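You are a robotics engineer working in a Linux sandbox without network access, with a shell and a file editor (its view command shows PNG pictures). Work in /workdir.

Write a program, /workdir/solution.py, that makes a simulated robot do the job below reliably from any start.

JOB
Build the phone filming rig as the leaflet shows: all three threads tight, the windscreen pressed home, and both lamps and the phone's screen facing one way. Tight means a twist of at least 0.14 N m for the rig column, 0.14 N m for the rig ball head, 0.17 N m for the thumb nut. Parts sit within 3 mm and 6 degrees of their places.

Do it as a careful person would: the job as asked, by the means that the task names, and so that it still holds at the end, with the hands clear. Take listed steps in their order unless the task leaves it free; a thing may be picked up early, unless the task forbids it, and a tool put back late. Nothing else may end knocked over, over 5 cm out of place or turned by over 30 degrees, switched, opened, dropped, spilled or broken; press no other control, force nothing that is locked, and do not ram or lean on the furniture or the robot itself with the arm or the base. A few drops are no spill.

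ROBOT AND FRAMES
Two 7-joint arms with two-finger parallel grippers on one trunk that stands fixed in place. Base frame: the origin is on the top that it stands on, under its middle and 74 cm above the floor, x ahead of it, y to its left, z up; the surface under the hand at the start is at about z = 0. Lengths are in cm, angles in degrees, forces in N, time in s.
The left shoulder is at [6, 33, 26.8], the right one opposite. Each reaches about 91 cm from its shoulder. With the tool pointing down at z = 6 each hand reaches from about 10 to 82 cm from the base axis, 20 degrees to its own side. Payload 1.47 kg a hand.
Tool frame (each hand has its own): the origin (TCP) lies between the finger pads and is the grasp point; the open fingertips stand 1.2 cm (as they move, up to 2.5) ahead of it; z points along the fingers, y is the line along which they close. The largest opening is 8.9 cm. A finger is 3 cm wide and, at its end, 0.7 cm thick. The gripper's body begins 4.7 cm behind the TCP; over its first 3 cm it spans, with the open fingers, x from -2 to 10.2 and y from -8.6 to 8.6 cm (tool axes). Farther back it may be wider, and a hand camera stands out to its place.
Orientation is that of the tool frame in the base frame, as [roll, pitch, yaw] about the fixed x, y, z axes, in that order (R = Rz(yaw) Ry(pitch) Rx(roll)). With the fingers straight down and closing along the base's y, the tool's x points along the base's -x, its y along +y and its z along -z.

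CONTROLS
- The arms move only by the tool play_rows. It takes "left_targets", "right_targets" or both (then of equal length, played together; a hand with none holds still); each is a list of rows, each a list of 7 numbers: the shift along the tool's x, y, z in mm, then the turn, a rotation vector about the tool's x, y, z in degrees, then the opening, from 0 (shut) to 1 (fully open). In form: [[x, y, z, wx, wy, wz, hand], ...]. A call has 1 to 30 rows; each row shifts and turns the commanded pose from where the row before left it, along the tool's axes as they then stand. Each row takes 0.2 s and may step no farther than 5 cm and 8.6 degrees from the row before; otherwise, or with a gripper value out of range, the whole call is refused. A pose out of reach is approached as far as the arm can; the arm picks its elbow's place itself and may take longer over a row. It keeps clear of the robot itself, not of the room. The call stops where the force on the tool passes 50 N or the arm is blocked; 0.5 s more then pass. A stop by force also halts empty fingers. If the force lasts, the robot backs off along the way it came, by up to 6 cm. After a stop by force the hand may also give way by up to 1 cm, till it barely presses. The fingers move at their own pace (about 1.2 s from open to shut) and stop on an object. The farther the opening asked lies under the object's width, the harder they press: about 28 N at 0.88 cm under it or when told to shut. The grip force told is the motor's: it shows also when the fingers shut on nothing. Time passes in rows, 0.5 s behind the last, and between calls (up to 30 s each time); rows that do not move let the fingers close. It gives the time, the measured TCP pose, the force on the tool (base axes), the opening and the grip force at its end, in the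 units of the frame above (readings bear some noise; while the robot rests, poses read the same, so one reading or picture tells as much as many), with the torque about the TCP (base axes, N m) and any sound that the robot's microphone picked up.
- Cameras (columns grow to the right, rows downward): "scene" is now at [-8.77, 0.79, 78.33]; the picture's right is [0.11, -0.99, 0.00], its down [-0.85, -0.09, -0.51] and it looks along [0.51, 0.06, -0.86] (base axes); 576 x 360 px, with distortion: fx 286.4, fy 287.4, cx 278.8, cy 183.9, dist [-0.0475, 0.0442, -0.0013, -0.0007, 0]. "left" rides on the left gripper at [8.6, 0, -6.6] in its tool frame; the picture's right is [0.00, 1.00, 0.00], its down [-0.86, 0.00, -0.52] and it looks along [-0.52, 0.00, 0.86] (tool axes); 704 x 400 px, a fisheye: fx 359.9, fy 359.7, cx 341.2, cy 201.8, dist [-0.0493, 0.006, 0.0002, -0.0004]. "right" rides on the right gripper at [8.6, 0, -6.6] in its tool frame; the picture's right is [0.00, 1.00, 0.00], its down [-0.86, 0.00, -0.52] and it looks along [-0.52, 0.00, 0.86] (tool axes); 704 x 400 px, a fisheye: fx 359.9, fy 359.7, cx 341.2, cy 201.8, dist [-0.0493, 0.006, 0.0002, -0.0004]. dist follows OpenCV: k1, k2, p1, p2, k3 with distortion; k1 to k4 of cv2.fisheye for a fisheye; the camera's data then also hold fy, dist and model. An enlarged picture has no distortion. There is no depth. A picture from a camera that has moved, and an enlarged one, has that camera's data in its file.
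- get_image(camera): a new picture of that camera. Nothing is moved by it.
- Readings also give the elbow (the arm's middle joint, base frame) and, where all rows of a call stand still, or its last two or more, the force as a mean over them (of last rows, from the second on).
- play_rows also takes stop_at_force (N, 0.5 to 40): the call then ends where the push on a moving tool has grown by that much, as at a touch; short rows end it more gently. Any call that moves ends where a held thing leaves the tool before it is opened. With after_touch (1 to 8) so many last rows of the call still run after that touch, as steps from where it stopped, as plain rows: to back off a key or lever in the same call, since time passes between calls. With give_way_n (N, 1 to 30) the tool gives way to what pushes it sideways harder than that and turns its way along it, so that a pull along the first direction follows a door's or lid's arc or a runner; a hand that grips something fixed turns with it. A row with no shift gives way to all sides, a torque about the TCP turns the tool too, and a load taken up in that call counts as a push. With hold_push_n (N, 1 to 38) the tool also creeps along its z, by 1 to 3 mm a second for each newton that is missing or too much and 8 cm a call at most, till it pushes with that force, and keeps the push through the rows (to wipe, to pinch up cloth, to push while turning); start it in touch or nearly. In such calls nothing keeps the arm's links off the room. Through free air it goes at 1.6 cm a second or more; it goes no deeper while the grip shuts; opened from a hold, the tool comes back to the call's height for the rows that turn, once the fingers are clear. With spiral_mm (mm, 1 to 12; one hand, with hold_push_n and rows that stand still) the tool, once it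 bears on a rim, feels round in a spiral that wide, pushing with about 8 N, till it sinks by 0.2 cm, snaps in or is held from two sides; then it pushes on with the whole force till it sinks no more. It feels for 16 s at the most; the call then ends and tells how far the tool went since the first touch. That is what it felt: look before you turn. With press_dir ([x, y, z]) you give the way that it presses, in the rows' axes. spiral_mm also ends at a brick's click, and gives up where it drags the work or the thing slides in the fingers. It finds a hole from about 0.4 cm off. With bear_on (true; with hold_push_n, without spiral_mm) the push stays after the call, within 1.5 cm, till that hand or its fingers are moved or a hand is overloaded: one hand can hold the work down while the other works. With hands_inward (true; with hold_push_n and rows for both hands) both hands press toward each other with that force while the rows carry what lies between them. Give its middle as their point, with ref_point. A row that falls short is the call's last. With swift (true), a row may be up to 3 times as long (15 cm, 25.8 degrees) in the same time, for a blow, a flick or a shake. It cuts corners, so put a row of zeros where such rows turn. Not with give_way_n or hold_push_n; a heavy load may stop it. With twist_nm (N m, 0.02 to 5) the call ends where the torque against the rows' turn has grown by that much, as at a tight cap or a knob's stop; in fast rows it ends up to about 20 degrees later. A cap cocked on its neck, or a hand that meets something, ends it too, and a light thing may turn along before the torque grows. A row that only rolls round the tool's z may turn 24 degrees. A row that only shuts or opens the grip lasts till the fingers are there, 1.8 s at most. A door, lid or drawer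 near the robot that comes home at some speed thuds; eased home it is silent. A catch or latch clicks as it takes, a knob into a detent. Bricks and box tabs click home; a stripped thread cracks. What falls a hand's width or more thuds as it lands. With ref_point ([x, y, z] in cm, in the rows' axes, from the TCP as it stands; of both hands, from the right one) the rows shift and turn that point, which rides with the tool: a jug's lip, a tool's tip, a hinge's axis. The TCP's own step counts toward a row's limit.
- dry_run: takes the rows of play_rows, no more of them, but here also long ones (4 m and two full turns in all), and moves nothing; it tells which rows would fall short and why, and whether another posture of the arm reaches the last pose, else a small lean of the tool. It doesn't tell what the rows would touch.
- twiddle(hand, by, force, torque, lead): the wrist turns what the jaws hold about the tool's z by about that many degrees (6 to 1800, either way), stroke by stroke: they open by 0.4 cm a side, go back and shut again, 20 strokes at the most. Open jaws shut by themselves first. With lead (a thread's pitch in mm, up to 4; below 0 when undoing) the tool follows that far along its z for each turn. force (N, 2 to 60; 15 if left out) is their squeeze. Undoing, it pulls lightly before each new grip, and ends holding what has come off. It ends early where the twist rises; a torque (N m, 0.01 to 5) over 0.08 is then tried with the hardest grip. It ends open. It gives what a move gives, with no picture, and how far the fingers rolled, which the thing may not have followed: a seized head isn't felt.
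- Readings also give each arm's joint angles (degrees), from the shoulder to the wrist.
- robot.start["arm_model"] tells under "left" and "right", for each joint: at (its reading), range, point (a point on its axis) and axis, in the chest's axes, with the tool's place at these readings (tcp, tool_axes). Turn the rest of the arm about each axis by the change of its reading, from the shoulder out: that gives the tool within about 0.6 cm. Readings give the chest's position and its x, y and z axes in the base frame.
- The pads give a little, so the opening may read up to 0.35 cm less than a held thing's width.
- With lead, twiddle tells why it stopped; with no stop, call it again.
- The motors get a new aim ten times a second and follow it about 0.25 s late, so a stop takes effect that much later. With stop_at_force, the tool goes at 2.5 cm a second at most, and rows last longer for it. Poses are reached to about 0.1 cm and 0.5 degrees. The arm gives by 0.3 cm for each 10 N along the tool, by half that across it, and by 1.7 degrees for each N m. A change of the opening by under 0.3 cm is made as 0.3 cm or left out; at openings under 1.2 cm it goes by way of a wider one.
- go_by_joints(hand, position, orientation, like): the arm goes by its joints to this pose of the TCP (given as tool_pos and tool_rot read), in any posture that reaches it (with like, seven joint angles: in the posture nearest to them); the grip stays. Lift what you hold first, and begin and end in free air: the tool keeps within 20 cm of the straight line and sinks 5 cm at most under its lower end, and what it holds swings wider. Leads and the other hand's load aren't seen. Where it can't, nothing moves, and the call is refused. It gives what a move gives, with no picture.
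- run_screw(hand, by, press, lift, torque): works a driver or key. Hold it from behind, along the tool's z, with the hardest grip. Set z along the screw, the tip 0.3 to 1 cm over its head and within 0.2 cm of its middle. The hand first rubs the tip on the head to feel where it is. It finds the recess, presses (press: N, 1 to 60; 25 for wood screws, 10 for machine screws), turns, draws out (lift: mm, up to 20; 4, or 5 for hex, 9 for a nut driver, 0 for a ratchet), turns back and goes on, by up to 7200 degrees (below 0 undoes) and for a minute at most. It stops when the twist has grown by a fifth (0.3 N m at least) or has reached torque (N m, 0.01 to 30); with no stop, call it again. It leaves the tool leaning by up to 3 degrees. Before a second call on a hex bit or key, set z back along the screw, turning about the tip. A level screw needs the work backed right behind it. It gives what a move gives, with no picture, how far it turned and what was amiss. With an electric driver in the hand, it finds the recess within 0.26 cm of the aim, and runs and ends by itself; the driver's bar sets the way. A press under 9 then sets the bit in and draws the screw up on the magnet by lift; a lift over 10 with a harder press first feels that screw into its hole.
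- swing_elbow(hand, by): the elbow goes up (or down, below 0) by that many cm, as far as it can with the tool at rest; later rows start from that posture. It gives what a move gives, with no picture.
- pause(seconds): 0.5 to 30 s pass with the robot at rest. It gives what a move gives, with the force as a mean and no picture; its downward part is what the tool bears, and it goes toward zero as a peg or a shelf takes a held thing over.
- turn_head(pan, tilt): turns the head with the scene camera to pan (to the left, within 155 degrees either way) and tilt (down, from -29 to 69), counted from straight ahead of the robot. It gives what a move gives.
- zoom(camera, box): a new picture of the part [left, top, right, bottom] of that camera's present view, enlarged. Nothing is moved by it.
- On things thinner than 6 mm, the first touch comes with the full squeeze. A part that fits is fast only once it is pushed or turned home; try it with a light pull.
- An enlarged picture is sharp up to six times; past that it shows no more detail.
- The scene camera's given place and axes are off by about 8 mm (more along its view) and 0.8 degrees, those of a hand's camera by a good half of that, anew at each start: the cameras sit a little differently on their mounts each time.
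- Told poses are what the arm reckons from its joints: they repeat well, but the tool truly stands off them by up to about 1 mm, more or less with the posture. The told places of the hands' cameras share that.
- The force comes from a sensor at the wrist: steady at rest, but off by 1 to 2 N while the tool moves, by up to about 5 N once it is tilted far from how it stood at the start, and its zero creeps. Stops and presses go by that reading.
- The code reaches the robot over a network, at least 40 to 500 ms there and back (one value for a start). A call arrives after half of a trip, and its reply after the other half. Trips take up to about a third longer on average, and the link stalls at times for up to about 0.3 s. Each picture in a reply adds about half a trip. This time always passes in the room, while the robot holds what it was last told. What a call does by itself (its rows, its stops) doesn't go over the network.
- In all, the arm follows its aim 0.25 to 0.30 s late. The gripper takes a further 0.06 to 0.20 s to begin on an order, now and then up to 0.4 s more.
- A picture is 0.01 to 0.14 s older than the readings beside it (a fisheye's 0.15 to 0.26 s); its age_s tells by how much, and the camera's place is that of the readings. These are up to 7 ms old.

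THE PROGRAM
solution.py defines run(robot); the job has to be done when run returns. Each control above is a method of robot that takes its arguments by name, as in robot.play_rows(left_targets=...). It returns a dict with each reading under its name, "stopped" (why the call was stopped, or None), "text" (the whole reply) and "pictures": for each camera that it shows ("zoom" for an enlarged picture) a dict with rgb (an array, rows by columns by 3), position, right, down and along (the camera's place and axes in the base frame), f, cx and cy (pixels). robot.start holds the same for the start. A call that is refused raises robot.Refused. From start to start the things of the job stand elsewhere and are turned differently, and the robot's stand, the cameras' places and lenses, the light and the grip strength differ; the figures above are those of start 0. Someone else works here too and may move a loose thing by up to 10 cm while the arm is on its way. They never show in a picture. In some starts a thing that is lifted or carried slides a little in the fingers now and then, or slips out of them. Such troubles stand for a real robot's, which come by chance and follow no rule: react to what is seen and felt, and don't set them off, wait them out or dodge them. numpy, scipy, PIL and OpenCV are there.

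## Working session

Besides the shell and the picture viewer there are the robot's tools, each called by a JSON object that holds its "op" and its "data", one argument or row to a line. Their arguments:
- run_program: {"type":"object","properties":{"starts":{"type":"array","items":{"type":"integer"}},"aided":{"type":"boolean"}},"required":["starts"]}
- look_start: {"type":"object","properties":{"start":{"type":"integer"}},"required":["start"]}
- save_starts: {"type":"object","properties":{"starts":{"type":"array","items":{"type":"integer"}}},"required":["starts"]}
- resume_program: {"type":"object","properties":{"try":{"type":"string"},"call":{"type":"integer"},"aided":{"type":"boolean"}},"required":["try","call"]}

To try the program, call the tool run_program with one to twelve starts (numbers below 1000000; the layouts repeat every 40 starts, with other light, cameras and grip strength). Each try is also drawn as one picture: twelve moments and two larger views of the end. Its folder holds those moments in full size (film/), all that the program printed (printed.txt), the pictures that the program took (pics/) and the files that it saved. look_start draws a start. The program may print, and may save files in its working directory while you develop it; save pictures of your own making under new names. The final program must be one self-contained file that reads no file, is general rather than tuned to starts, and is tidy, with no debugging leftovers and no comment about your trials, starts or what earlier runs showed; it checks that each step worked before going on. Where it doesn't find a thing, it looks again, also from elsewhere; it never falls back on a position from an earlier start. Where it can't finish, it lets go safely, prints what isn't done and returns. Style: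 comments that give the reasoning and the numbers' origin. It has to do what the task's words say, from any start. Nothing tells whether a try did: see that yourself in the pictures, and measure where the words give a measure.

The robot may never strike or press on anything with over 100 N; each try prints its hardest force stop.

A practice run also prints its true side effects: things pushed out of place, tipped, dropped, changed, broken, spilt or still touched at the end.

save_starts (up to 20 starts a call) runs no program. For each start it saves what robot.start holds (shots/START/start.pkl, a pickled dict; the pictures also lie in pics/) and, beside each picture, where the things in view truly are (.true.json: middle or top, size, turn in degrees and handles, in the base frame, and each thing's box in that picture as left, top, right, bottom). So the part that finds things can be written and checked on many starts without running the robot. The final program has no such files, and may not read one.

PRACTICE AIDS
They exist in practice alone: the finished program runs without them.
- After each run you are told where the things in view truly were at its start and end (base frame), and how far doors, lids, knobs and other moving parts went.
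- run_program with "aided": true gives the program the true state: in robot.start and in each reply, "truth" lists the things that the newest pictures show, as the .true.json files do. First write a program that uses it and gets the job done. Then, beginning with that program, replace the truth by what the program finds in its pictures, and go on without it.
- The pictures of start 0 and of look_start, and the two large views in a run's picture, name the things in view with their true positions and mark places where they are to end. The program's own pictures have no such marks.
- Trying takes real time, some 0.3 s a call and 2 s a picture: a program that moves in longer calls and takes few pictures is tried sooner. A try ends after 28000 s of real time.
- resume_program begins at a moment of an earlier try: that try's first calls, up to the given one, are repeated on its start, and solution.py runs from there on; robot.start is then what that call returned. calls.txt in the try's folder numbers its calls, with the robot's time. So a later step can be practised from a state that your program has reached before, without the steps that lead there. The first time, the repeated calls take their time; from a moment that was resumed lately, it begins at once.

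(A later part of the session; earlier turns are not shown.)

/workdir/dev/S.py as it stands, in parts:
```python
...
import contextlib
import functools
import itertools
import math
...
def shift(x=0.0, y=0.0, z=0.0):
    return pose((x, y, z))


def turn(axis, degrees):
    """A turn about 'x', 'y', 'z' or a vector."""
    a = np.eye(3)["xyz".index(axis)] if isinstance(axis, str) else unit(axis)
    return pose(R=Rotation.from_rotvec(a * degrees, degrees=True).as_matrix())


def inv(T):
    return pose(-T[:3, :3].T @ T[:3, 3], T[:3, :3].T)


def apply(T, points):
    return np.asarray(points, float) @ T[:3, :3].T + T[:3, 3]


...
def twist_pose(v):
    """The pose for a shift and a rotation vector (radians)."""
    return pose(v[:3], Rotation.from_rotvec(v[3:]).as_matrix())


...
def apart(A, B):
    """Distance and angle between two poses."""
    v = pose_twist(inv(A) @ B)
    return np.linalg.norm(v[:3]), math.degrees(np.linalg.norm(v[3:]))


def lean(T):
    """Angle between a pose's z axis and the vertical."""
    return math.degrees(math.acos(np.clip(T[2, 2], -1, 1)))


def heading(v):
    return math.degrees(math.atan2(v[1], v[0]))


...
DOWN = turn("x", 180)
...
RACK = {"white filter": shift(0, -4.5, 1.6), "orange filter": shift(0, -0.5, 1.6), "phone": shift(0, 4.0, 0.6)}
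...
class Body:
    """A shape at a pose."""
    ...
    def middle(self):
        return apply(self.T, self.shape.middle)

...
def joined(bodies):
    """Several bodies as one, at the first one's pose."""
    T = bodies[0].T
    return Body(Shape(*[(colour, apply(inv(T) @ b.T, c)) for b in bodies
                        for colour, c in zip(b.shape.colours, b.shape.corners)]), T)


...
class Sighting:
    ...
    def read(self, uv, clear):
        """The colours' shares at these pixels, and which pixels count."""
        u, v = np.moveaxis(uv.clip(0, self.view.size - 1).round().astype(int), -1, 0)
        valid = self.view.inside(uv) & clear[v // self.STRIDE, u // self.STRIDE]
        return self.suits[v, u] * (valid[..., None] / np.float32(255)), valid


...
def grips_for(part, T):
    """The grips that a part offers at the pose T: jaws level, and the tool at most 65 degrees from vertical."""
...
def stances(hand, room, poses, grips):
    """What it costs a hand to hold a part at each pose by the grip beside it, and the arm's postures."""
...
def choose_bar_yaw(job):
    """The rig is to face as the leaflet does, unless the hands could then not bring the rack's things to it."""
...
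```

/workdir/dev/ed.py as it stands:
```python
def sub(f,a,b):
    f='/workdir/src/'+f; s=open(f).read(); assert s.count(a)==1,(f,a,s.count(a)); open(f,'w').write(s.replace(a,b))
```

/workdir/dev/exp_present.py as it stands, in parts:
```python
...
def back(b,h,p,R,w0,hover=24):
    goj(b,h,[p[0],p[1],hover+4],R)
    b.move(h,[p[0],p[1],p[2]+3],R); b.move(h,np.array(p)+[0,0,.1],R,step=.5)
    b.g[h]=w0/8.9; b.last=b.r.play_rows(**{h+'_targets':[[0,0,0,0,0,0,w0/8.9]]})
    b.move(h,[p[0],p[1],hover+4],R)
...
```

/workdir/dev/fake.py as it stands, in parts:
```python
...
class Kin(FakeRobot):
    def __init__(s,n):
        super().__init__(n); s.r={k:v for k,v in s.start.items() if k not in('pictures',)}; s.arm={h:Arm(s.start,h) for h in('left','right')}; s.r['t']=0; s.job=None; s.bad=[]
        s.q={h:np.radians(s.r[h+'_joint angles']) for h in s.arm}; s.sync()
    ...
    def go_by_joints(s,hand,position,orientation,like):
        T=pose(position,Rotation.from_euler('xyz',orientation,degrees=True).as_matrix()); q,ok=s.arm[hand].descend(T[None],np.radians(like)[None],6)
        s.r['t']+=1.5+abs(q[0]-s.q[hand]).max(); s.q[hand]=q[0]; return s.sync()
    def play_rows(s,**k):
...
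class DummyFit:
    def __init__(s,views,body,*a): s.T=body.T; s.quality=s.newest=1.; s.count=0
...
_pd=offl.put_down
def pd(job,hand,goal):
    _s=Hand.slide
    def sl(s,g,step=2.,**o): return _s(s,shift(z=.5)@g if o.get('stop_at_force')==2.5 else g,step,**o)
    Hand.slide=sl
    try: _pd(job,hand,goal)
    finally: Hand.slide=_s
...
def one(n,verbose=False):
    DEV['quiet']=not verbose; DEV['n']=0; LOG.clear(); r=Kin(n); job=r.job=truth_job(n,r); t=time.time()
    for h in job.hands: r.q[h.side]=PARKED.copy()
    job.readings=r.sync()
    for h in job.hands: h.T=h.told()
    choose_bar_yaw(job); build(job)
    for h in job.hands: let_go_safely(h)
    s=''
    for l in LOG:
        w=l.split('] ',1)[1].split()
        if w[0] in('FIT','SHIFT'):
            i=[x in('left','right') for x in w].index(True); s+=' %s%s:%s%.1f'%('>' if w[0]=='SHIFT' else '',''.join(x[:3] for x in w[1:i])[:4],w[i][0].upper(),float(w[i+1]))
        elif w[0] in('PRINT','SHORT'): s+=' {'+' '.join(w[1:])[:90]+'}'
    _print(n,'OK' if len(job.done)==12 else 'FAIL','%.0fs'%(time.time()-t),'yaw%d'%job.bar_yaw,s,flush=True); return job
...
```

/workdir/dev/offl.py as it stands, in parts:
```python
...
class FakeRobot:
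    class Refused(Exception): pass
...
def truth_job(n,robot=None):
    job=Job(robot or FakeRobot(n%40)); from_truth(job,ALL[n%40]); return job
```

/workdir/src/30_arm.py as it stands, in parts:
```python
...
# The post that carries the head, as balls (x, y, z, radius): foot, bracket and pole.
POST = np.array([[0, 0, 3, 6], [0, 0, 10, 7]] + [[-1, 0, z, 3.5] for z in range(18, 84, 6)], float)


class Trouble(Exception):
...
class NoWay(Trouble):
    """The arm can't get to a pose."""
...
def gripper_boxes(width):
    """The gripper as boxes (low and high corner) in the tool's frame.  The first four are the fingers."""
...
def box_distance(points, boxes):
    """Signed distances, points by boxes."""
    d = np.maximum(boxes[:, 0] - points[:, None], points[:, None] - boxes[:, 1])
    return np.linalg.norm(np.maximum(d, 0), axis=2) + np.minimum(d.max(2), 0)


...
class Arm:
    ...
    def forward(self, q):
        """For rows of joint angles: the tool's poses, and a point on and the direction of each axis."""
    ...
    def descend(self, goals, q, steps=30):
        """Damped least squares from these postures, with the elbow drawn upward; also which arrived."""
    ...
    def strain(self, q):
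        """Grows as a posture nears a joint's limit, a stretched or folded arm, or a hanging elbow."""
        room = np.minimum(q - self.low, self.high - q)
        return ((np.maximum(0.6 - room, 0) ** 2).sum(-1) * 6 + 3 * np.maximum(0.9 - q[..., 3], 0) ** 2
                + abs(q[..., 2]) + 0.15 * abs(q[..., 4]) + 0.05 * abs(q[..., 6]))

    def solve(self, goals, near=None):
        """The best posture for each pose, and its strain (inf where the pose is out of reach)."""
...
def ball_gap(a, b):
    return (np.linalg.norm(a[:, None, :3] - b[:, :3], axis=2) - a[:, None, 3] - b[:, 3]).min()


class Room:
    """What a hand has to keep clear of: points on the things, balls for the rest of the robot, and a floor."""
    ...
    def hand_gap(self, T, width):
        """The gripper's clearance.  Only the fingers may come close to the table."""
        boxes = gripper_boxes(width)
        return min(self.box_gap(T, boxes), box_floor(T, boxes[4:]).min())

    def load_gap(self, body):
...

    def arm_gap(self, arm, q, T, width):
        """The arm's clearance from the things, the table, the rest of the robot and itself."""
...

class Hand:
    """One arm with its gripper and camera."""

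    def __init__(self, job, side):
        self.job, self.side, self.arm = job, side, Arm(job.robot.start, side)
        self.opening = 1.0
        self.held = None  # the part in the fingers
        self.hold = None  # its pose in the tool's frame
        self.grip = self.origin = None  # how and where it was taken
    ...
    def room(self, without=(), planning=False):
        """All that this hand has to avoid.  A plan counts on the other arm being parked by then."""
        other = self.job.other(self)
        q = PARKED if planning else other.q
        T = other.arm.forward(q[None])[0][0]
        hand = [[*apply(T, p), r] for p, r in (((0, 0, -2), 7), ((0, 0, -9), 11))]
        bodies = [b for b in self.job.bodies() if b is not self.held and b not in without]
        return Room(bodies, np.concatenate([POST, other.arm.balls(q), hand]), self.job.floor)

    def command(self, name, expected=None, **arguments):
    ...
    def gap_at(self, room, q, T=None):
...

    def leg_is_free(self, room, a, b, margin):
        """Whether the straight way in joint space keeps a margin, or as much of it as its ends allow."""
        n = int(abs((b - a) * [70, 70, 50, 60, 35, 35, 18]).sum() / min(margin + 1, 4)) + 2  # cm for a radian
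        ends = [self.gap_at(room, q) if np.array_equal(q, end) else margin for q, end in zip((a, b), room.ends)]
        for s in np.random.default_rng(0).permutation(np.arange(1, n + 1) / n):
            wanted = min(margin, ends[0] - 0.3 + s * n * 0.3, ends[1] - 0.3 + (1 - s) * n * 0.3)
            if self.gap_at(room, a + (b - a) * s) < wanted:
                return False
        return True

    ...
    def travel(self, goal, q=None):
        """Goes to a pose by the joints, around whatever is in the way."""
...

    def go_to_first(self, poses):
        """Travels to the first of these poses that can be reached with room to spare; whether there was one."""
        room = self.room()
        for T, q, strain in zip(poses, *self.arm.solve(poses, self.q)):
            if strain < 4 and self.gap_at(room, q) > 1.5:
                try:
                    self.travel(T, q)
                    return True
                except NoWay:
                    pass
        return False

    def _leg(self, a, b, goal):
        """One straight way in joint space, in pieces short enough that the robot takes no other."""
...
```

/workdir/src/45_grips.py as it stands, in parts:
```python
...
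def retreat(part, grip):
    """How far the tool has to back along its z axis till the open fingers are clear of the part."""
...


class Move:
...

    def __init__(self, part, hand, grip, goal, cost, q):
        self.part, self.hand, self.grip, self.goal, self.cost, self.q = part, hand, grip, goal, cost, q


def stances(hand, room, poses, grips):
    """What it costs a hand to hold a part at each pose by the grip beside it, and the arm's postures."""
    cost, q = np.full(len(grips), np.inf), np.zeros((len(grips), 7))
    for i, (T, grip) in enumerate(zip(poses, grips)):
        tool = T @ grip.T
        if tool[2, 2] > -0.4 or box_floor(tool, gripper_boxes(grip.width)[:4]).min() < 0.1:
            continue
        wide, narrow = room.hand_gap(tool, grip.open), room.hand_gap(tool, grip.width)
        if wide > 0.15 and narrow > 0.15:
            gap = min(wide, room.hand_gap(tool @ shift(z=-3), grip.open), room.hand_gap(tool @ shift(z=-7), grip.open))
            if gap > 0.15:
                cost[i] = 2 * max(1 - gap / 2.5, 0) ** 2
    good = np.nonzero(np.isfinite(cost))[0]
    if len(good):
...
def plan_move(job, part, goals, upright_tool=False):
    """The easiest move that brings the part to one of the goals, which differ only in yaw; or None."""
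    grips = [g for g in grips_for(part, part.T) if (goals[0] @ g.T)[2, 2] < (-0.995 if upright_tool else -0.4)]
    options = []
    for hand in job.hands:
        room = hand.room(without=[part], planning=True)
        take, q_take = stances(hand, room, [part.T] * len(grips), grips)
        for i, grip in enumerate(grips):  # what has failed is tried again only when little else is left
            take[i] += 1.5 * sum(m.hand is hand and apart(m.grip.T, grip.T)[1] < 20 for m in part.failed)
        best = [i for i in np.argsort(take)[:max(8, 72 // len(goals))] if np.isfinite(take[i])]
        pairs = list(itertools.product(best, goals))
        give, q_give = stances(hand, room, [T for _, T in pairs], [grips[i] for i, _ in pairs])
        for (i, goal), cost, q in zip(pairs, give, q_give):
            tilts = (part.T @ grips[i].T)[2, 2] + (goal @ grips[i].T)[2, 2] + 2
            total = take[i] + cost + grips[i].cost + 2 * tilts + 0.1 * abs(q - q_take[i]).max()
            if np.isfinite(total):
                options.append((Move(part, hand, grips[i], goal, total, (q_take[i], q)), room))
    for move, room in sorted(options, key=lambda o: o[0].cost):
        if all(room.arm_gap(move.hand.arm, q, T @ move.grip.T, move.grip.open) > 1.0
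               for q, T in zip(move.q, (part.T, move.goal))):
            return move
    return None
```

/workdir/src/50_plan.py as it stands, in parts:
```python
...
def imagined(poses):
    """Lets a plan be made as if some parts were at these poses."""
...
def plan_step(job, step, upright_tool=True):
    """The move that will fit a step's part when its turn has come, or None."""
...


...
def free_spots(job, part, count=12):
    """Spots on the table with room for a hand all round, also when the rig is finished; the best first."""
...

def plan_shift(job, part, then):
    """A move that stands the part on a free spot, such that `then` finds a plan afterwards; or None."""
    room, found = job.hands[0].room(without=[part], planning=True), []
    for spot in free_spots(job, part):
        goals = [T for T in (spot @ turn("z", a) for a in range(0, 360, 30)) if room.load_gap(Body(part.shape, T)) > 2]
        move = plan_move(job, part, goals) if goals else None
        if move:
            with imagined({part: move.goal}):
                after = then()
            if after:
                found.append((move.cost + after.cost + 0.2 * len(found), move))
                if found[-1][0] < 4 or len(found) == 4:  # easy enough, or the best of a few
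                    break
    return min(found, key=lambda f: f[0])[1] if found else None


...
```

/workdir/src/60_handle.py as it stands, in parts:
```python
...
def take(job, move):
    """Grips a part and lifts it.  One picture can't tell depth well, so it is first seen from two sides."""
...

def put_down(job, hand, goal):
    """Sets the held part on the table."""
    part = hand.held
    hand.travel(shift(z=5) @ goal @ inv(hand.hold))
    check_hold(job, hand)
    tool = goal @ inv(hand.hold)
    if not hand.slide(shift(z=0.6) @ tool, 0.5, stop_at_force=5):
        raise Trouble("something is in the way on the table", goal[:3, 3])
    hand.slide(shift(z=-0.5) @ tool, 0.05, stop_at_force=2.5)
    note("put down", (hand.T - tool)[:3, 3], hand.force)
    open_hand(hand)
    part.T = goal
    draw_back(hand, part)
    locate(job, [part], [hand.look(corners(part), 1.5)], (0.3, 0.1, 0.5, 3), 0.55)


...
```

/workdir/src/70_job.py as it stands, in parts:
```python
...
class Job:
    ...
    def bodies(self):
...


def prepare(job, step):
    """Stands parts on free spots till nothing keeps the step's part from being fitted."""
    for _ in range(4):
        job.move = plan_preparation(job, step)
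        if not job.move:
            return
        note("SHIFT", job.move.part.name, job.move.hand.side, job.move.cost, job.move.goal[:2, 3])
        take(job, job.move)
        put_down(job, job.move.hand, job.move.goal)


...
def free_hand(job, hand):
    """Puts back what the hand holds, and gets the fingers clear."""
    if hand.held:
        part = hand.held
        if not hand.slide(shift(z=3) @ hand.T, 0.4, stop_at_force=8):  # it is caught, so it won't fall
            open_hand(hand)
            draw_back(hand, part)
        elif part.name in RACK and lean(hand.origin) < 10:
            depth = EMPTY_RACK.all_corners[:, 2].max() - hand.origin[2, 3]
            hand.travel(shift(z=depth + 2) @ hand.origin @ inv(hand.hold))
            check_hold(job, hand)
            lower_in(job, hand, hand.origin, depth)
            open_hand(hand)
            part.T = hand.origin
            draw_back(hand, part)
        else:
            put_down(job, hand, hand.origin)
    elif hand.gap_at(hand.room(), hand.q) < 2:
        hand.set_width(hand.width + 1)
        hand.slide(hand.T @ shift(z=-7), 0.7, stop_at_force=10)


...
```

```bash
cd /workdir/dev && cat ed.py && grep -n "def rests" -A22 ../src/*.py | cut -d- -f3- | head -40 && grep -n "travel(" ../src/*.py
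```

```text
def sub(f,a,b):
    f='/workdir/src/'+f; s=open(f).read(); assert s.count(a)==1,(f,a,s.count(a)); open(f,'w').write(s.replace(a,b))
../src/35_find.py:35:def rests(shape, spins):
    """The poses in which a shape can lie on the table, but for its yaw.  The upright one is first."""
    planes, found = ConvexHull(shape.all_corners).equations, []
    for down in (-UP, [0, 1, 0], [0, -1, 0], [1, 0, 0], [-1, 0, 0], UP):
        for _ in range(3):  # it settles on the face of its hull that lies under its centroid
            slope = np.maximum(planes[:, :3] @ down, 1e-9)
            down = planes[(-(planes[:, :3] @ shape.centroid + planes[:, 3]) / slope).argmin(), :3]
        if all((spin[:3, :3] @ down) @ -T[2, :3] < 0.95 for T in found for spin in spins):
            T = pose(R=Rotation.align_vectors([-UP], [down])[0].as_matrix())
            found.append(shift(*-apply(T, shape.middle)[:2], -apply(T, shape.all_corners)[:, 2].min()) @ T)
    return found


class Sighting:
    """A wide view, with how well each pixel suits each colour, and which pixels show the robot."""

    STRIDE = 6  # masks are made on every sixth pixel

    def __init__(self, view, table, balls):
        self.view = view
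        c = np.log((view.smooth + 4) / (table + 4), dtype=np.float32)
        measures = (c[..., 1], c[..., 0] - c[..., 1], c[..., 2] - c[..., 1])
        self.suits = np.empty(c.shape[:2] + (len(COLOURS),), np.uint8)
../src/30_arm.py:314:    def travel(self, goal, q=None):
../src/30_arm.py:349:                    self.travel(T, q)
../src/30_arm.py:375:            self.travel(self.arm.forward(q[None])[0][0], q)
../src/40_calib.py:14:            hand.travel(shift(*base.T[:2, 3], z) @ turn("z", outward) @ shift(x, y) @ turn("z", yaw) @ DOWN)
../src/60_handle.py:45:    hand.travel(part.T @ before)
../src/60_handle.py:123:    hand.travel(shift(z=5) @ goal @ inv(hand.hold))
../src/60_handle.py:154:    hand.travel(shift(z=1) @ above @ goal @ inv(hand.hold))
../src/70_job.py:82:            hand.travel(shift(z=depth + 2) @ hand.origin @ inv(hand.hold))
```

```bash
cd /workdir && sed -n 1,75p src/20_fit.py; cat src/40_calib.py
```

```text
# ---------------------------------------------------------------- measuring a pose in a picture

class Body:
    """A shape at a pose."""

    def __init__(self, shape, T):
        self.shape, self.T = shape, T

    def middle(self):
        return apply(self.T, self.shape.middle)

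    def cloud(self):
        return apply(self.T, self.shape.cloud())

    def yaw_for(self, cm):
        """The turn about the vertical that moves the body's rim by so many cm."""
        return math.degrees(cm / np.linalg.norm((self.cloud() - self.middle())[:, :2], axis=1).max())

    def reversed(self):
        """Its pose when turned end for end on the table."""
        return pose(self.middle()) @ turn("z", 180) @ pose(-self.middle()) @ self.T


def joined(bodies):
    """Several bodies as one, at the first one's pose."""
    T = bodies[0].T
    return Body(Shape(*[(colour, apply(inv(T) @ b.T, c)) for b in bodies
                        for colour, c in zip(b.shape.colours, b.shape.corners)]), T)


def move_along(bodies, change):
    for body in bodies:
        body.T = change @ body.T


class View:
    """An enlarged picture, which has no distortion.  `mount` corrects the camera's told pose."""

    def __init__(self, picture, mount, gripper=None):
        axes = np.column_stack([picture[k] for k in ("right", "down", "along")])
        self.told = pose(picture["position"], Rotation.from_matrix(axes).as_matrix())
        self.T = self.told @ mount
        self.f, self.centre = picture["f"], np.array([picture["cx"], picture["cy"]])
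        self.rgb = picture["rgb"].astype(np.float32)
        self.smooth = cv2.GaussianBlur(self.rgb, (0, 0), 0.8)
        self.size = np.array(self.rgb.shape[1::-1])
        self.gripper = gripper

    @property
    def eye(self):
        return self.T[:3, 3]

    def project(self, points):
        c = (points - self.eye) @ self.T[:3, :3]
        return c[..., :2] / np.maximum(c[..., 2:], 1e-3) * self.f + self.centre

    def rays(self, uv):
        c = (uv - self.centre) / self.f
        return unit(np.concatenate([c, np.ones(c.shape[:-1] + (1,))], -1)) @ self.T[:3, :3].T

    def at_height(self, uv, z):
        rays = self.rays(np.asarray(uv, float))
        return self.eye + rays * (z - self.eye[2]) / np.minimum(rays[..., 2:], -1e-3)

    def inside(self, uv, margin=0):
        return ((uv >= margin) & (uv < self.size - 1 - margin)).all(-1)

    def scale(self, point):
        """Pixels to the cm at a point."""
        return self.f / max((point - self.eye) @ self.T[:3, 2], 1.0)

    def cast(self, uv, bodies):
        """For each pixel: the distance to the nearest body, its index (-1 for none) and its piece."""


def calibrate(hand, base, others):
    """Finds how the hand's camera sits on its mount, and with it the base's place.

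    The base's disc is seen from two heights and three sides.  Only the true mount puts it at one
    and the same place, flat on the table, in all of these pictures.
    """
    middle = np.array([0, 0, 1.0])
    outward, seen = heading(base.T[:3, 3] - hand.arm.shoulder), []
    for x, y, z, yaw in ((0, 0, 24, -120), (0, 0, 24, 0), (0, 0, 24, 120), (0, 0, 13, 120), (0, 0, 13, 0),
                         (0, 0, 13, -120), (-6, 6, 17, 0), (0, -6, 17, 0)):
        try:
            hand.travel(shift(*base.T[:2, 3], z) @ turn("z", outward) @ shift(x, y) @ turn("z", yaw) @ DOWN)
        except Trouble:
            continue
        view = hand.look(apply(base.T, base.shape.all_corners), 1.5)
        fit = Fit([view], base, others, base.T, [0.9, 0.9, 0.7, 1, 1, 0.001])
        if fit.quality > 0.6:
            T = inv(view.told) @ fit.T
            seen.append((view.told, apply(T, middle), T[:3, 2]))
    if len(seen) < 4:
        raise Trouble("the base can't be seen well enough")

    def misfit(x):
        # Each term over its spread: 0.3 mm and 0.3 degrees for a picture, 4 to 8 mm and 0.45 degrees for the mount.
        cameras = [(told @ twist_pose(x[:6]), point, normal) for told, point, normal in seen]
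        return np.concatenate([(apply(T, point) - middle - [*x[6:], 0]) / 0.03 for T, point, _ in cameras]
                              + [(T[:3, :3] @ normal)[:2] / 0.005 for T, _, normal in cameras]
                              + [x[:3] / [0.4, 0.4, 0.8], x[3:6] / 0.008])

    x = least_squares(misfit, [0] * 6 + list(base.T[:2, 3]), loss="soft_l1", f_scale=2).x
    hand.mount, base.T = twist_pose(x[:6]), shift(*x[6:])
    note("calibrated", hand.side, len(seen), x[:3], np.degrees(x[3:6]), x[6:], abs(misfit(x)).max())
```

```bash
cd /workdir/dev && diff -rq ../src src_bak2; cat > p1.py <<'EOF'
from ed import sub
# --- margins to the other arm
sub('30_arm.py','''        bodies = [b for b in self.job.bodies() if b is not self.held and b not in without]
        return Room(bodies, np.concatenate([POST, other.arm.balls(q), hand]), self.job.floor)''',
'''        bodies = [b for b in self.job.bodies() if b is not self.held and b not in without]
        balls = np.concatenate([other.arm.balls(q), hand]) + [0, 0, 0, ARM_TO_ARM]
        return Room(bodies, np.concatenate([POST, balls]), self.job.floor)''')
sub('30_arm.py','''for z in range(18, 84, 6)], float)
''','''for z in range(18, 84, 6)], float)
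ARM_TO_ARM = 7.0  # the robot refuses to bring one arm nearer than this to the other
''')
# --- travel keeps the planned posture
sub('30_arm.py','''    def travel(self, goal, q=None):
        """Goes to a pose by the joints, around whatever is in the way."""
        if q is None:
            (q,), (strain,) = self.arm.solve([goal], self.q)
            if not np.isfinite(strain):
                raise NoWay("a pose is out of reach")
''','''    def travel(self, goal, like=None):
        """Goes to a pose by the joints, around whatever is in the way, if possible in a posture like the one given."""
        (q,), (arrived,) = ([None], [False]) if like is None else self.arm.descend(goal[None], like[None], 12)
        if not arrived:
            (q,), (strain,) = self.arm.solve([goal], self.q)
            if not np.isfinite(strain):
                raise NoWay("a pose is out of reach")
''')
sub('45_grips.py','''    def __init__(self, part, hand, grip, goal, cost, q):
        self.part, self.hand, self.grip, self.goal, self.cost, self.q = part, hand, grip, goal, cost, q
''','''    def __init__(self, part, hand, grip, goal, cost, q):
        self.part, self.hand, self.grip, self.cost = part, hand, grip, cost
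        self.start, self.goal, self.q = part.T, goal, q  # q: the arm's postures at these two

    def way_cost(self, room):
        """What the straight ways at both ends add to the cost: back along the tool, and upward with the part."""
        cost, arm = 0, self.hand.arm
        for T, q, rise in zip((self.start, self.goal), self.q, (3, 6.5)):
            tool = T @ self.grip.T
            poses = np.array([tool, tool @ shift(z=-retreat(self.part, self.grip) - 1), shift(z=rise) @ tool])
            postures, arrived = arm.descend(poses, np.tile(q, (3, 1)), 12)
            gap = min(room.arm_gap(arm, *stance, self.grip.open) for stance in zip(postures, poses))
            if not arrived.all() or gap < 1 or room.hand_gap(poses[1], self.grip.open) < 0.5:
                return np.inf
            cost += max(arm.strain(postures).max() - arm.strain(q), 0) + 2 * max(1 - gap / 5, 0) ** 2
        return cost
''')
sub('45_grips.py','''            take[i] += 1.5 * sum(m.hand is hand and apart(m.grip.T, grip.T)[1] < 20 for m in part.failed)
''','''            take[i] += sum(1 + 2 * (apart(m.grip.T, grip.T)[1] < 20) for m in part.failed
                           if m.hand is hand and apart(m.start, part.T)[0] < 1.5)
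''')
sub('45_grips.py','''    for move, room in sorted(options, key=lambda o: o[0].cost):
        if all(room.arm_gap(move.hand.arm, q, T @ move.grip.T, move.grip.open) > 1.0
               for q, T in zip(move.q, (part.T, move.goal))):
            return move
    return None
''','''    best, least = None, np.inf
    for move, room in sorted(options, key=lambda o: o[0].cost)[:60]:
        if move.cost < least - 0.1:
            move.cost += move.way_cost(room)
            if move.cost < least:
                best, least = move, move.cost
    return best
''')
sub('60_handle.py','hand.travel(part.T @ before)','hand.travel(part.T @ before, move.q[0])')
sub('60_handle.py','''def put_down(job, hand, goal):
    """Sets the held part on the table."""
    part = hand.held
    hand.travel(shift(z=5) @ goal @ inv(hand.hold))''','''def put_down(job, hand, goal, posture):
    """Sets the held part on the table."""
    part = hand.held
    hand.travel(shift(z=5) @ goal @ inv(hand.hold), posture)''')
sub('60_handle.py','hand.travel(shift(z=1) @ above @ goal @ inv(hand.hold))','hand.travel(shift(z=1) @ above @ goal @ inv(hand.hold), move.q[1])')
sub('70_job.py','put_down(job, job.move.hand, job.move.goal)','put_down(job, job.move.hand, job.move.goal, job.move.q[1])')
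sub('70_job.py','put_down(job, hand, hand.origin)','put_down(job, hand, hand.origin, job.move.q[0])')
s=open('/workdir/src/50_plan.py').read(); i=s.index('def plan_shift')
s=s[:i]+'''def plan_shift(job, part, attitudes, then, good):
    """A move that sets the part on a free spot, such that `then` finds a plan afterwards; or None.

    `attitudes` gives the poses to choose from at a spot.  The move's cost takes in that of the
    plan after it, and the search ends early if it is as low as `good`.
    """
    room, found = job.hands[0].room(without=[part], planning=True), []
    for spot in free_spots(job, part):
        goals = [T for T in attitudes(spot) if room.load_gap(Body(part.shape, T)) > 2]
        move = plan_move(job, part, goals) if goals else None
        if move:
            with imagined({part: move.goal}):
                after = then()
            if after:
                move.cost += after.cost + 0.2 * len(found)
                found.append(move)
                if move.cost < good or len(found) == 3:
                    break
    return min(found, key=lambda m: m.cost, default=None)


def plan_standing(job, part, then):
    """The first of the moves that stand the part on a free spot, such that `then` finds a plan; or None.

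    A lying part is stood up with a tool that leans 45 degrees one way and then the other.  That is
    easy only if its top points at the shoulder, so it may first have to be laid down that way round.
    """
    def standing(spot):
        return [spot @ turn("z", a) for a in range(0, 360, 30)]

    def lying(spot):
        rest = part.T if lean(part.T) < 135 else min(part.rests, key=lambda T: abs(T[2, 2]))
        rest = turn("z", -heading(rest[:3, 2])) @ shift(*-apply(rest, part.shape.middle)[:2]) @ rest
        return [spot @ turn("z", heading(hand.arm.shoulder - spot[:3, 3]) + a) @ rest
                for hand in job.hands for a in (0, 30, -30)]

    def stand():
        return plan_shift(job, part, standing, then, 3.5)

    direct = stand()
    if lean(part.T) < 45 or direct and direct.cost < 4:
        return direct
    laid = plan_shift(job, part, lying, stand, 4)
    return laid if laid and (not direct or laid.cost + 1 < direct.cost) else direct


def plan_preparation(job, step):
    """The next move that is needed before the step's part can be fitted from straight above, or None.

    A part that lies, or that the rig will overhang, is stood on a free spot.  If a neighbour leaves
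    no room for the fingers, that one is moved first.
    """
    part = job.parts[step.part]
    if part.name in RACK or part.lost or plan_step(job, step):
        return None

    def plan_part():
        return plan_step(job, step) or plan_standing(job, part, lambda: plan_step(job, step))

    move = plan_part()
    loose = [p for p in job.parts.values() if not (p.fitted or p.lost or p is part or p.name in RACK)]
    for other in sorted(loose, key=lambda p: np.linalg.norm(p.middle() - part.middle()))[:3]:
        if not move:
            with imagined({other: shift(z=-100)}):
                helps = plan_part()
            move = helps and plan_standing(job, other, plan_part)
    return move
'''
open('/workdir/src/50_plan.py','w').write(s)
EOF
python3 p1.py && sed -i 's/def pd(job,hand,goal):/def pd(job,hand,goal,q):/; s/_pd(job,hand,goal)/_pd(job,hand,goal,q)/' fake.py && python3 - <<'EOF'
s=open('/workdir/dev/fake.py').read()
s=s.replace("""        s.r['t']+=1.5+abs""","""        o='left' if hand=='right' else 'right'; ob=s.arm[o].balls(s.q[o])
        for u in np.linspace(0,1,12)[1:]:
            qq=s.q[hand]+(q[0]-s.q[hand])*u; TT=s.arm[hand].forward(qq[None])[0][0]
            if min(ball_gap(s.arm[hand].balls(qq)[4:],ob),(box_distance(apply(inv(TT),ob[:,:3]),gripper_boxes(5)).min(1)-ob[:,3]).min())<6.5: raise s.Refused('other arm')
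        s.r['t']+=1.5+abs""")
s=s.replace("elif w[0] in('PRINT','SHORT'): s+=' {'+' '.join(w[1:])[:90]+'}'","""elif w[0] in('PRINT','SHORT','REFUSED'):
            m=' {'+' '.join(w[1:]).replace('Fitting the ','').replace('there is ','')[:50]+'}'
            if not s.endswith(m): s+=m""")
open('/workdir/dev/fake.py','w').write(s)
EOF
cd /workdir; export OMP_NUM_THREADS=1 OPENBLAS_NUM_THREADS=1; (timeout 560 python3 dev/fake.py 4 7 9 10 17 > dev/fa.txt 2>&1 & timeout 560 python3 dev/fake.py 5 16 19 2 20 > dev/fb.txt 2>&1; wait); cat dev/fa.txt dev/fb.txt | cut -c1-420
```

```text
4 FAIL 69s yaw-92  >col:L3.5 {column: no free way for the arm.} >col:L6.5 {column: no free way for the arm.} >col:L7.8 {column: no free way for the arm.} >col:L10.5 {column: no free way for the arm.} >col:L11.8 {column: no free way for the arm.} >col:L14.5 {column: no free way for the arm.}
7 OK 64s yaw-93  >col:L2.0 col:R0.1 >balh:L5.3 >balh:L2.1 balh:L0.2 >nut:L1.3 >win:R3.1 bar:L2.3 nut:L0.8 lam1:L3.3 cra:L0.4 mic:L0.1 lam2:R0.5 win:R0.4 whif:L2.1 pho:L0.2 oraf:R1.8
9 FAIL 54s yaw-92  >col:R2.0 col:R0.1 >balh:L2.0 balh:R0.1 >mic:L0.9 >lam2:R3.2 >win:L2.4 >win:L2.2 {bar: no hand can bring the bar to its place.}
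10 FAIL 86s yaw-96  >col:L1.7 col:L0.1 >balh:L3.2 >balh:R2.7 balh:L0.1 >mic:R0.2 >win:L3.2 >win:L3.0 {bar: no hand can bring the bar to its place.}
17 FAIL 114s yaw-92  >col:R2.3 >col:R1.9 col:R0.1 >balh:R1.8 balh:R0.1 >lam1:R0.9 >cra:L1.2 bar:R1.4 nut:L0.7 lam1:L0.3 cra:R0.3 mic:R0.1 lam2:R1.0 {windscreen: no hand can bring the windscreen to it}
5 OK 67s yaw-86  >col:L3.2 col:L0.4 >balh:L1.9 balh:L0.1 >nut:R1.1 >lam1:L1.4 >cra:L0.5 >win:R5.3 >win:L3.5 >bar:L5.5 bar:R1.3 nut:L0.8 lam1:L0.5 cra:L0.3 mic:L0.2 lam2:L0.6 win:L0.3 whif:L2.0 pho:R0.2 oraf:R1.9
16 OK 42s yaw-89  >col:L2.2 col:L0.1 >balh:L6.8 >balh:L1.9 balh:L0.1 >win:L2.9 >bar:L2.6 bar:L1.8 nut:R0.7 lam1:L0.3 cra:R0.1 mic:R0.1 lam2:R0.4 win:L0.3 whif:L2.0 pho:R0.2 oraf:R1.9
19 OK 56s yaw-89  >col:R2.5 >col:L2.0 col:R0.0 >balh:L2.8 balh:R0.7 >mic:R1.4 >lam2:L1.8 >win:L3.7 bar:L1.5 nut:L0.8 lam1:R0.8 cra:R0.2 mic:R0.8 lam2:R0.5 win:L0.3 whif:L2.0 pho:R0.2 oraf:R1.9
2 FAIL 136s yaw-91  >col:L3.1 >col:R2.2 col:R0.1 >balh:R1.9 balh:L0.1 >nut:L3.2 {bar: no free way for the arm.} >nut:R3.8 {bar: no free way for the arm.} >nut:L5.0 {bar: no free way for the arm.} >nut:R6.9 {bar: no free way for the arm.} >nut:L7.2 {bar: no free way for the arm.} >nut:R7.8 {bar: no free way for the arm.}
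20 FAIL 38s yaw-86  >col:L4.3 >col:R1.7 col:R0.1 >balh:L1.7 balh:R0.1 >cra:R2.0 >win:R2.3 >bar:R2.3 {bar: no free way for the arm.} {While recovering: a pose is too close to something}
```

```bash
cd /workdir/dev && cat > p2.py <<'EOF'
s=open('/workdir/src/30_arm.py').read()
i=s.index('    def leg_is_free'); j=s.index('    def go_to_first')
s=s[:i]+'''    def travel(self, goal, like=None):
        """Goes to a pose by the joints, around whatever is in the way, if possible in a posture like the one given."""
        (q,), (arrived,) = ([None], [False]) if like is None else self.arm.descend(goal[None], like[None], 12)
        if not arrived:
            (q,), (strain,) = self.arm.solve([goal], self.q)
            if not np.isfinite(strain):
                raise NoWay("a pose is out of reach")
        router = Router(self)
        if self.gap_at(router.room, q) < 0.3:
            raise NoWay("a pose is too close to something")
        for _ in range(4):
            route = router.find(self.q, q)
            for a, b in itertools.pairwise(route):
                if not self._leg(a, b, goal if b is route[-1] else None):
                    router.refused += [(a, b), (self.q, b)]
                    break
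            else:
                return
        raise NoWay("the robot refuses every way")

'''+s[j:]
i=s.index('class Hand:')
s=s[:i]+'''class Router:
    """Finds a hand's way from one posture to another, as legs that are straight in joint space."""

    SWEEP = np.array([70, 70, 50, 60, 35, 35, 18])  # how many cm the hand moves at most for a radian of each joint

    def __init__(self, hand):
        self.hand, self.arm, self.room = hand, hand.arm, hand.room()
        self.refused = []  # the legs that the robot would not go
        self.end_gaps, self.checked = {}, {}

    def leg_is_free(self, a, b, margin):
        """Whether a leg keeps a margin, or as much of it as the route's ends allow."""
        if any(np.allclose(leg, (a, b), atol=0.02) for leg in self.refused):
            return False
        key = frozenset((a.tobytes(), b.tobytes())), margin
        if key not in self.checked:
            n = int(abs(b - a) @ self.SWEEP / min(margin + 1, 4)) + 2
            first, last = (self.end_gaps.get(q.tobytes(), np.inf) - 0.3 for q in (a, b))
            self.checked[key] = all(self.hand.gap_at(self.room, a + (b - a) * i / n)
                                    >= min(margin, first + 0.3 * i, last + 0.3 * (n - i))
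                                    for i in np.random.default_rng(0).permutation(n + 1))
        return self.checked[key]

    def is_free(self, route, margin=0.7):
        return all(self.leg_is_free(a, b, margin) for a, b in itertools.pairwise(route))

    def ways_out(self, q):
        """Ways from a posture into the open: upward or back along the tool, and on to a tucked one."""
        T = self.arm.forward(q[None])[0][0]
        aside = [shift(z=z - T[2, 3]) @ T for z in (24, 31, 38, 46) if z > T[2, 3] + 3] + [T @ shift(z=-8)]
        found, arrived = self.arm.descend(np.array(aside), np.tile(q, (len(aside), 1)))
        tucked = np.array([q[0], -0.7, 0, 1.7, 0, 0.85, q[6]])  # tool down, close in and about 50 cm up
        return [[q], [q, tucked]] + [[q, via] + more for via in found[arrived] for more in ([], [tucked])]

    def find(self, start, goal):
        self.end_gaps = {q.tobytes(): self.hand.gap_at(self.room, q) for q in (start, goal)}
        ways = self.ways_out(start), self.ways_out(goal)
        routes = sorted((out + back[::-1] for out, back in itertools.product(*ways)),
                        key=lambda r: sum(0.8 + abs(b - a).max() for a, b in itertools.pairwise(r)))
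        for margin, route in itertools.product((3.0, 1.5, 0.7), routes):
            if self.is_free(route, margin):
                return route
        route = self.grow([[way for way in side if self.is_free(way)] for side in ways])
        for i in range(len(route) - 2, 0, -1):  # cuts the corners that it can
            if self.is_free([route[i - 1], route[i + 1]], 1.5):
                del route[i]
        return route

    def grow(self, ways):
        """For tight places: adds random steps to the ways from both ends till two of them can be joined."""
        rng = np.random.default_rng(len(self.refused))
        for i in range(1500):
            mine, theirs = ways[i % 2], ways[1 - i % 2]
            way = mine[rng.integers(len(mine))]
            T = self.arm.forward(way[-1][None])[0][0]
            aim = shift(*rng.normal([3, 0, 3], 6)) @ T @ twist_pose(rng.normal(0, [0, 0, 0, 0.2, 0.2, 0.6]))
            (q,), _ = self.arm.descend(aim[None], way[-1][None], 6)
            if self.hand.gap_at(self.room, q) > 0.7 and self.is_free([way[-1], q]):
                mine.append(way + [q])
                nearest = min(theirs, key=lambda w: abs(w[-1] - q) @ self.SWEEP)
                route = (mine[-1] + nearest[::-1])[::-1 if i % 2 else 1]
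                if self.is_free(route):
                    return route
        raise NoWay("there is no free way for the arm")


'''+s[i:]
s=s.replace('import functools\n','')
open('/workdir/src/30_arm.py','w').write(s)
EOF
python3 p2.py; grep -n functools ../src/*.py; cat > t22.py <<'EOF'
import fake
from fake import *
P=offl._print
n=int(sys.argv[1]); job=truth_job(n); choose_bar_yaw(job); part=job.parts[sys.argv[2]]
P(part.T[:3,3],heading(part.T[:3,0]),heading(part.T[:3,2]),lean(part.T))
grips=grips_for(part,part.T)
for hand in job.hands:
    room=hand.room(without=[part],planning=True)
    take,q=stances(hand,room,[part.T]*len(grips),grips)
    order=np.argsort(take)
    for i in order[:6]:
        g=grips[i]; T=part.T@g.T; b=hand.arm.balls(q[i])
        P(hand.side,round(take[i],1),'tilt',round(lean(T@DOWN)),'yaw',round(heading(T[:3,0])),T[:3,3].round(),np.degrees(q[i]).round(),'hand',round(room.hand_gap(T,g.open),1),'arm',round(room.arm_gap(hand.arm,q[i],T,g.open),1),'other',round(ball_gap(b[4:],room.balls),1),'own',round((box_distance(apply(inv(T),b[:8,:3]),gripper_boxes(g.open)).min(1)-b[:8,3]).min(),1))
EOF
cd /workdir; export OMP_NUM_THREADS=1 OPENBLAS_NUM_THREADS=1; python3 dev/t22.py 9 bar; python3 dev/t22.py 10 bar; python3 dev/t22.py 17 windscreen;  python3 dev/t22.py 2 nut;  python3 dev/t22.py 4 column
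```

```text
../src/00_head.py:9:import functools
../src/35_find.py:93:        self.layer = functools.cache(self._layer)
[20.1 29.4 -0. ] -108.0 0.0 0.0
left inf tilt 0 yaw 72 [20. 29.  3.] [  33.  -99.  -89.  176.  -87.   99. -170.] hand 4.3 arm 1.1 other 26.7 own 2.0
left inf tilt 25 yaw 72 [20. 30.  3.] [-16. -34.   1. 176.  29.  49.  34.] hand 3.8 arm 1.2 other 18.8 own 2.6
left inf tilt 25 yaw 72 [20. 28.  3.] [  91.  -57.  -64.  176.  -71.   81. -170.] hand 3.8 arm 1.2 other 19.0 own 2.1
left inf tilt 0 yaw -108 [20. 29.  3.] [  14. -111.    0.  176.    0.   97.  -94.] hand 4.3 arm 1.2 other 23.5 own 2.0
left inf tilt 25 yaw -108 [20. 28.  3.] [ 47. -42.  -0. 176. -29.  51. -40.] hand 3.8 arm 1.2 other 17.1 own 2.1
left inf tilt 25 yaw -108 [20. 30.  3.] [ -15.  -34.   -0.  176.   28.   48. -146.] hand 3.8 arm 1.2 other 19.2 own 2.6
right inf tilt 0 yaw 72 [20. 29.  3.] [0. 0. 0. 0. 0. 0. 0.] hand -5.0 arm 22.9 other 22.9 own 51.2
right inf tilt 25 yaw 72 [20. 30.  3.] [0. 0. 0. 0. 0. 0. 0.] hand -4.4 arm 22.9 other 22.9 own 55.9
right inf tilt 25 yaw 72 [20. 28.  3.] [0. 0. 0. 0. 0. 0. 0.] hand -4.9 arm 22.9 other 22.9 own 44.3
right inf tilt 0 yaw -108 [20. 29.  3.] [0. 0. 0. 0. 0. 0. 0.] hand -5.0 arm 22.9 other 22.9 own 46.5
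right inf tilt 25 yaw -108 [20. 28.  3.] [0. 0. 0. 0. 0. 0. 0.] hand -4.9 arm 22.9 other 22.9 own 42.7
right inf tilt 25 yaw -108 [20. 30.  3.] [0. 0. 0. 0. 0. 0. 0.] hand -4.4 arm 22.9 other 22.9 own 51.0
[ 7.6 19.9 -0. ] 166.0 0.0 0.0
left inf tilt 0 yaw -14 [ 8. 20.  3.] [  99. -104.  -92.  176.  -89.  108. -170.] hand 4.3 arm 0.8 other 17.7 own 0.8
left inf tilt 25 yaw -14 [ 9. 20.  3.] [ 56. -29.   1. 176.  23.  49.  25.] hand 3.8 arm 1.2 other 15.3 own 3.1
left inf tilt 25 yaw -14 [ 7. 20.  3.] [ 148.  -91.  -73.  176.  -87.  110. -170.] hand 3.8 arm -0.2 other 6.2 own -0.2
left inf tilt 0 yaw 166 [ 8. 20.  3.] [  83. -111.    1.  176.    1.  101. -111.] hand 4.3 arm 0.8 other 19.0 own 0.8
left inf tilt 25 yaw 166 [ 7. 20.  3.] [ 150. -111.   74.  176.   43.  111.  -70.] hand 3.8 arm -0.2 other 27.4 own -0.2
left inf tilt 25 yaw 166 [ 9. 20.  3.] [  57.  -29.   -1.  176.   22.   49. -155.] hand 3.8 arm 1.2 other 15.3 own 3.1
right inf tilt 0 yaw -14 [ 8. 20.  3.] [0. 0. 0. 0. 0. 0. 0.] hand -6.2 arm 22.9 other 22.9 own 39.3
right inf tilt 25 yaw -14 [ 9. 20.  3.] [0. 0. 0. 0. 0. 0. 0.] hand -3.9 arm 22.9 other 22.9 own 39.0
right inf tilt 25 yaw -14 [ 7. 20.  3.] [0. 0. 0. 0. 0. 0. 0.] hand -7.2 arm 22.9 other 22.9 own 40.4
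right inf tilt 0 yaw 166 [ 8. 20.  3.] [0. 0. 0. 0. 0. 0. 0.] hand -6.2 arm 22.9 other 22.9 own 39.3
right inf tilt 25 yaw 166 [ 7. 20.  3.] [0. 0. 0. 0. 0. 0. 0.] hand -7.2 arm 22.9 other 22.9 own 40.4
right inf tilt 25 yaw 166 [ 9. 20.  3.] [0. 0. 0. 0. 0. 0. 0.] hand -3.9 arm 22.9 other 22.9 own 39.0
[ 13.03829906 -41.26170094   1.70410286] 135.0 44.99999999999999 89.99999999999999
left inf tilt 0 yaw 45 [ 15. -39.   3.] [0. 0. 0. 0. 0. 0. 0.] hand -8.8 arm 22.9 other 22.9 own 58.6
left inf tilt 25 yaw 45 [ 15. -39.   3.] [0. 0. 0. 0. 0. 0. 0.] hand -7.5 arm 22.9 other 22.9 own 54.4
left inf tilt 25 yaw 45 [ 14. -40.   3.] [0. 0. 0. 0. 0. 0. 0.] hand -8.9 arm 22.9 other 22.9 own 61.1
left inf tilt 35 yaw 45 [ 16. -39.   3.] [0. 0. 0. 0. 0. 0. 0.] hand -6.9 arm 22.9 other 22.9 own 53.4
left inf tilt 35 yaw 45 [ 14. -40.   3.] [0. 0. 0. 0. 0. 0. 0.] hand -8.7 arm 22.9 other 22.9 own 62.1
left inf tilt 45 yaw 45 [ 16. -39.   3.] [0. 0. 0. 0. 0. 0. 0.] hand -6.1 arm 22.9 other 22.9 own 52.7
right 3.0 tilt 55 yaw 45 [ 14. -41.   3.] [ -28.  -56. -108.  169.  -38.   67. -120.] hand 2.6 arm -0.5 other 18.7 own -0.5
right 3.4 tilt 65 yaw 45 [ 13. -41.   3.] [ -29.  -79. -118.  159.  -48.   85. -110.] hand 0.9 arm -0.5 other 17.8 own -0.5
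right inf tilt 0 yaw 45 [ 15. -39.   3.] [ -33. -111.   -0.  176.   -0.  108.  -79.] hand 3.5 arm -1.8 other 12.9 own -1.8
right inf tilt 25 yaw 45 [ 15. -39.   3.] [0. 0. 0. 0. 0. 0. 0.] hand -0.2 arm -0.5 other 22.9 own -0.5
right inf tilt 35 yaw 45 [ 14. -40.   3.] [ -91.  -39.    1.  176.   28.   62. -156.] hand 3.5 arm -1.7 other 9.1 own -1.7
right inf tilt 45 yaw 45 [ 16. -39.   3.] [0. 0. 0. 0. 0. 0. 0.] hand -0.9 arm 0.9 other 22.9 own 0.9
[-0.1 11.8  0. ] -53.99999999999999 0.0 0.0
left 1.3 tilt 35 yaw 156 [-1. 12.  3.] [134. -10.  -0. 169. -49.  46. -27.] hand 1.7 arm 4.0 other 10.3 own 9.4
left 1.7 tilt 45 yaw -24 [-2. 12.  3.] [143.  -0.   0. 164. -49.  55. 162.] hand 2.5 arm 6.1 other 12.0 own 9.3
left 1.7 tilt 35 yaw -24 [-1. 12.  3.] [134. -10.   1. 169. -49.  46. 153.] hand 1.6 arm 4.0 other 10.3 own 9.4
left 2.1 tilt 55 yaw -24 [-2. 13.  3.] [147.  10.   3. 158. -48.  63. 169.] hand 2.6 arm 8.4 other 13.7 own 9.1
left 2.4 tilt 25 yaw 156 [-1. 12.  3.] [124. -17.   0. 174. -45.  36. -41.] hand 0.8 arm 2.2 other 8.7 own 9.4
left 2.7 tilt 25 yaw -24 [-1. 12.  3.] [123. -17.   1. 174. -44.  36. 139.] hand 0.7 arm 2.2 other 8.7 own 9.4
right 0.3 tilt 35 yaw 156 [-1. 12.  3.] [110.  33.  -0. 107. -26.  68. -30.] hand 1.7 arm -4.3 other -4.3 own 30.8
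right 0.5 tilt 45 yaw -24 [-2. 12.  3.] [115.  41.  -2.  98. -28.  79. 152.] hand 2.3 arm -1.9 other -1.9 own 28.5
right 0.6 tilt 55 yaw -24 [-2. 13.  3.] [118.  49.  -2.  87. -31.  91. 153.] hand 2.1 arm -1.5 other -1.5 own 25.6
right 0.6 tilt 35 yaw -24 [-1. 12.  3.] [110.  33.  -0. 107. -26.  68. 150.] hand 1.6 arm -4.3 other -4.3 own 30.5
right 1.1 tilt 55 yaw -174 [ 2. 12.  3.] [  73.   34.    0.  115.   53.   70. -150.] hand 1.0 arm 5.0 other 5.0 own 29.9
right 1.2 tilt 45 yaw -174 [ 1. 12.  3.] [  78.   28.    0.  120.   50.   60. -145.] hand 0.8 arm 3.8 other 3.8 own 30.1
[11.3011851  20.975       1.24299267] -59.99999999999999 -149.99999999999997 89.99999999999999
left 1.6 tilt 35 yaw -150 [ 6. 18.  3.] [114. -12.  -0. 170. -24.  54. -15.] hand 1.3 arm 3.6 other 3.6 own 4.8
left 2.8 tilt 35 yaw 30 [ 6. 18.  3.] [114. -12.   0. 170. -24.  54. 165.] hand 1.3 arm 3.6 other 3.6 own 4.8
left inf tilt 25 yaw -150 [ 7. 18.  3.] [106. -24.   2. 176. -22.  47. -24.] hand 2.8 arm 1.2 other 4.1 own 4.4
left inf tilt 0 yaw -150 [ 7. 19.  3.] [  85. -111.    1.  176.    1.   98.  -65.] hand 4.1 arm 1.2 other 18.6 own 1.7
left inf tilt 35 yaw -150 [ 8. 19.  3.] [  29.  -52.    4.  176.   37.   65. -142.] hand 3.5 arm 0.7 other 21.3 own 0.7
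left inf tilt 45 yaw -150 [ 6. 18.  3.] [0. 0. 0. 0. 0. 0. 0.] hand -0.2 arm 5.1 other 22.9 own 5.1
right inf tilt 0 yaw -150 [ 7. 19.  3.] [0. 0. 0. 0. 0. 0. 0.] hand -5.3 arm 22.9 other 22.9 own 37.5
right inf tilt 25 yaw -150 [ 7. 18.  3.] [0. 0. 0. 0. 0. 0. 0.] hand -2.6 arm 22.9 other 22.9 own 34.4
right inf tilt 25 yaw -150 [ 8. 19.  3.] [0. 0. 0. 0. 0. 0. 0.] hand -6.0 arm 22.9 other 22.9 own 40.8
right inf tilt 35 yaw -150 [ 6. 18.  3.] [0. 0. 0. 0. 0. 0. 0.] hand -2.2 arm 22.9 other 22.9 own 34.0
right inf tilt 35 yaw -150 [ 8. 19.  3.] [0. 0. 0. 0. 0. 0. 0.] hand -6.3 arm 22.9 other 22.9 own 41.4
right inf tilt 45 yaw -150 [ 6. 18.  3.] [0. 0. 0. 0. 0. 0. 0.] hand -1.9 arm 22.9 other 22.9 own 34.0
```

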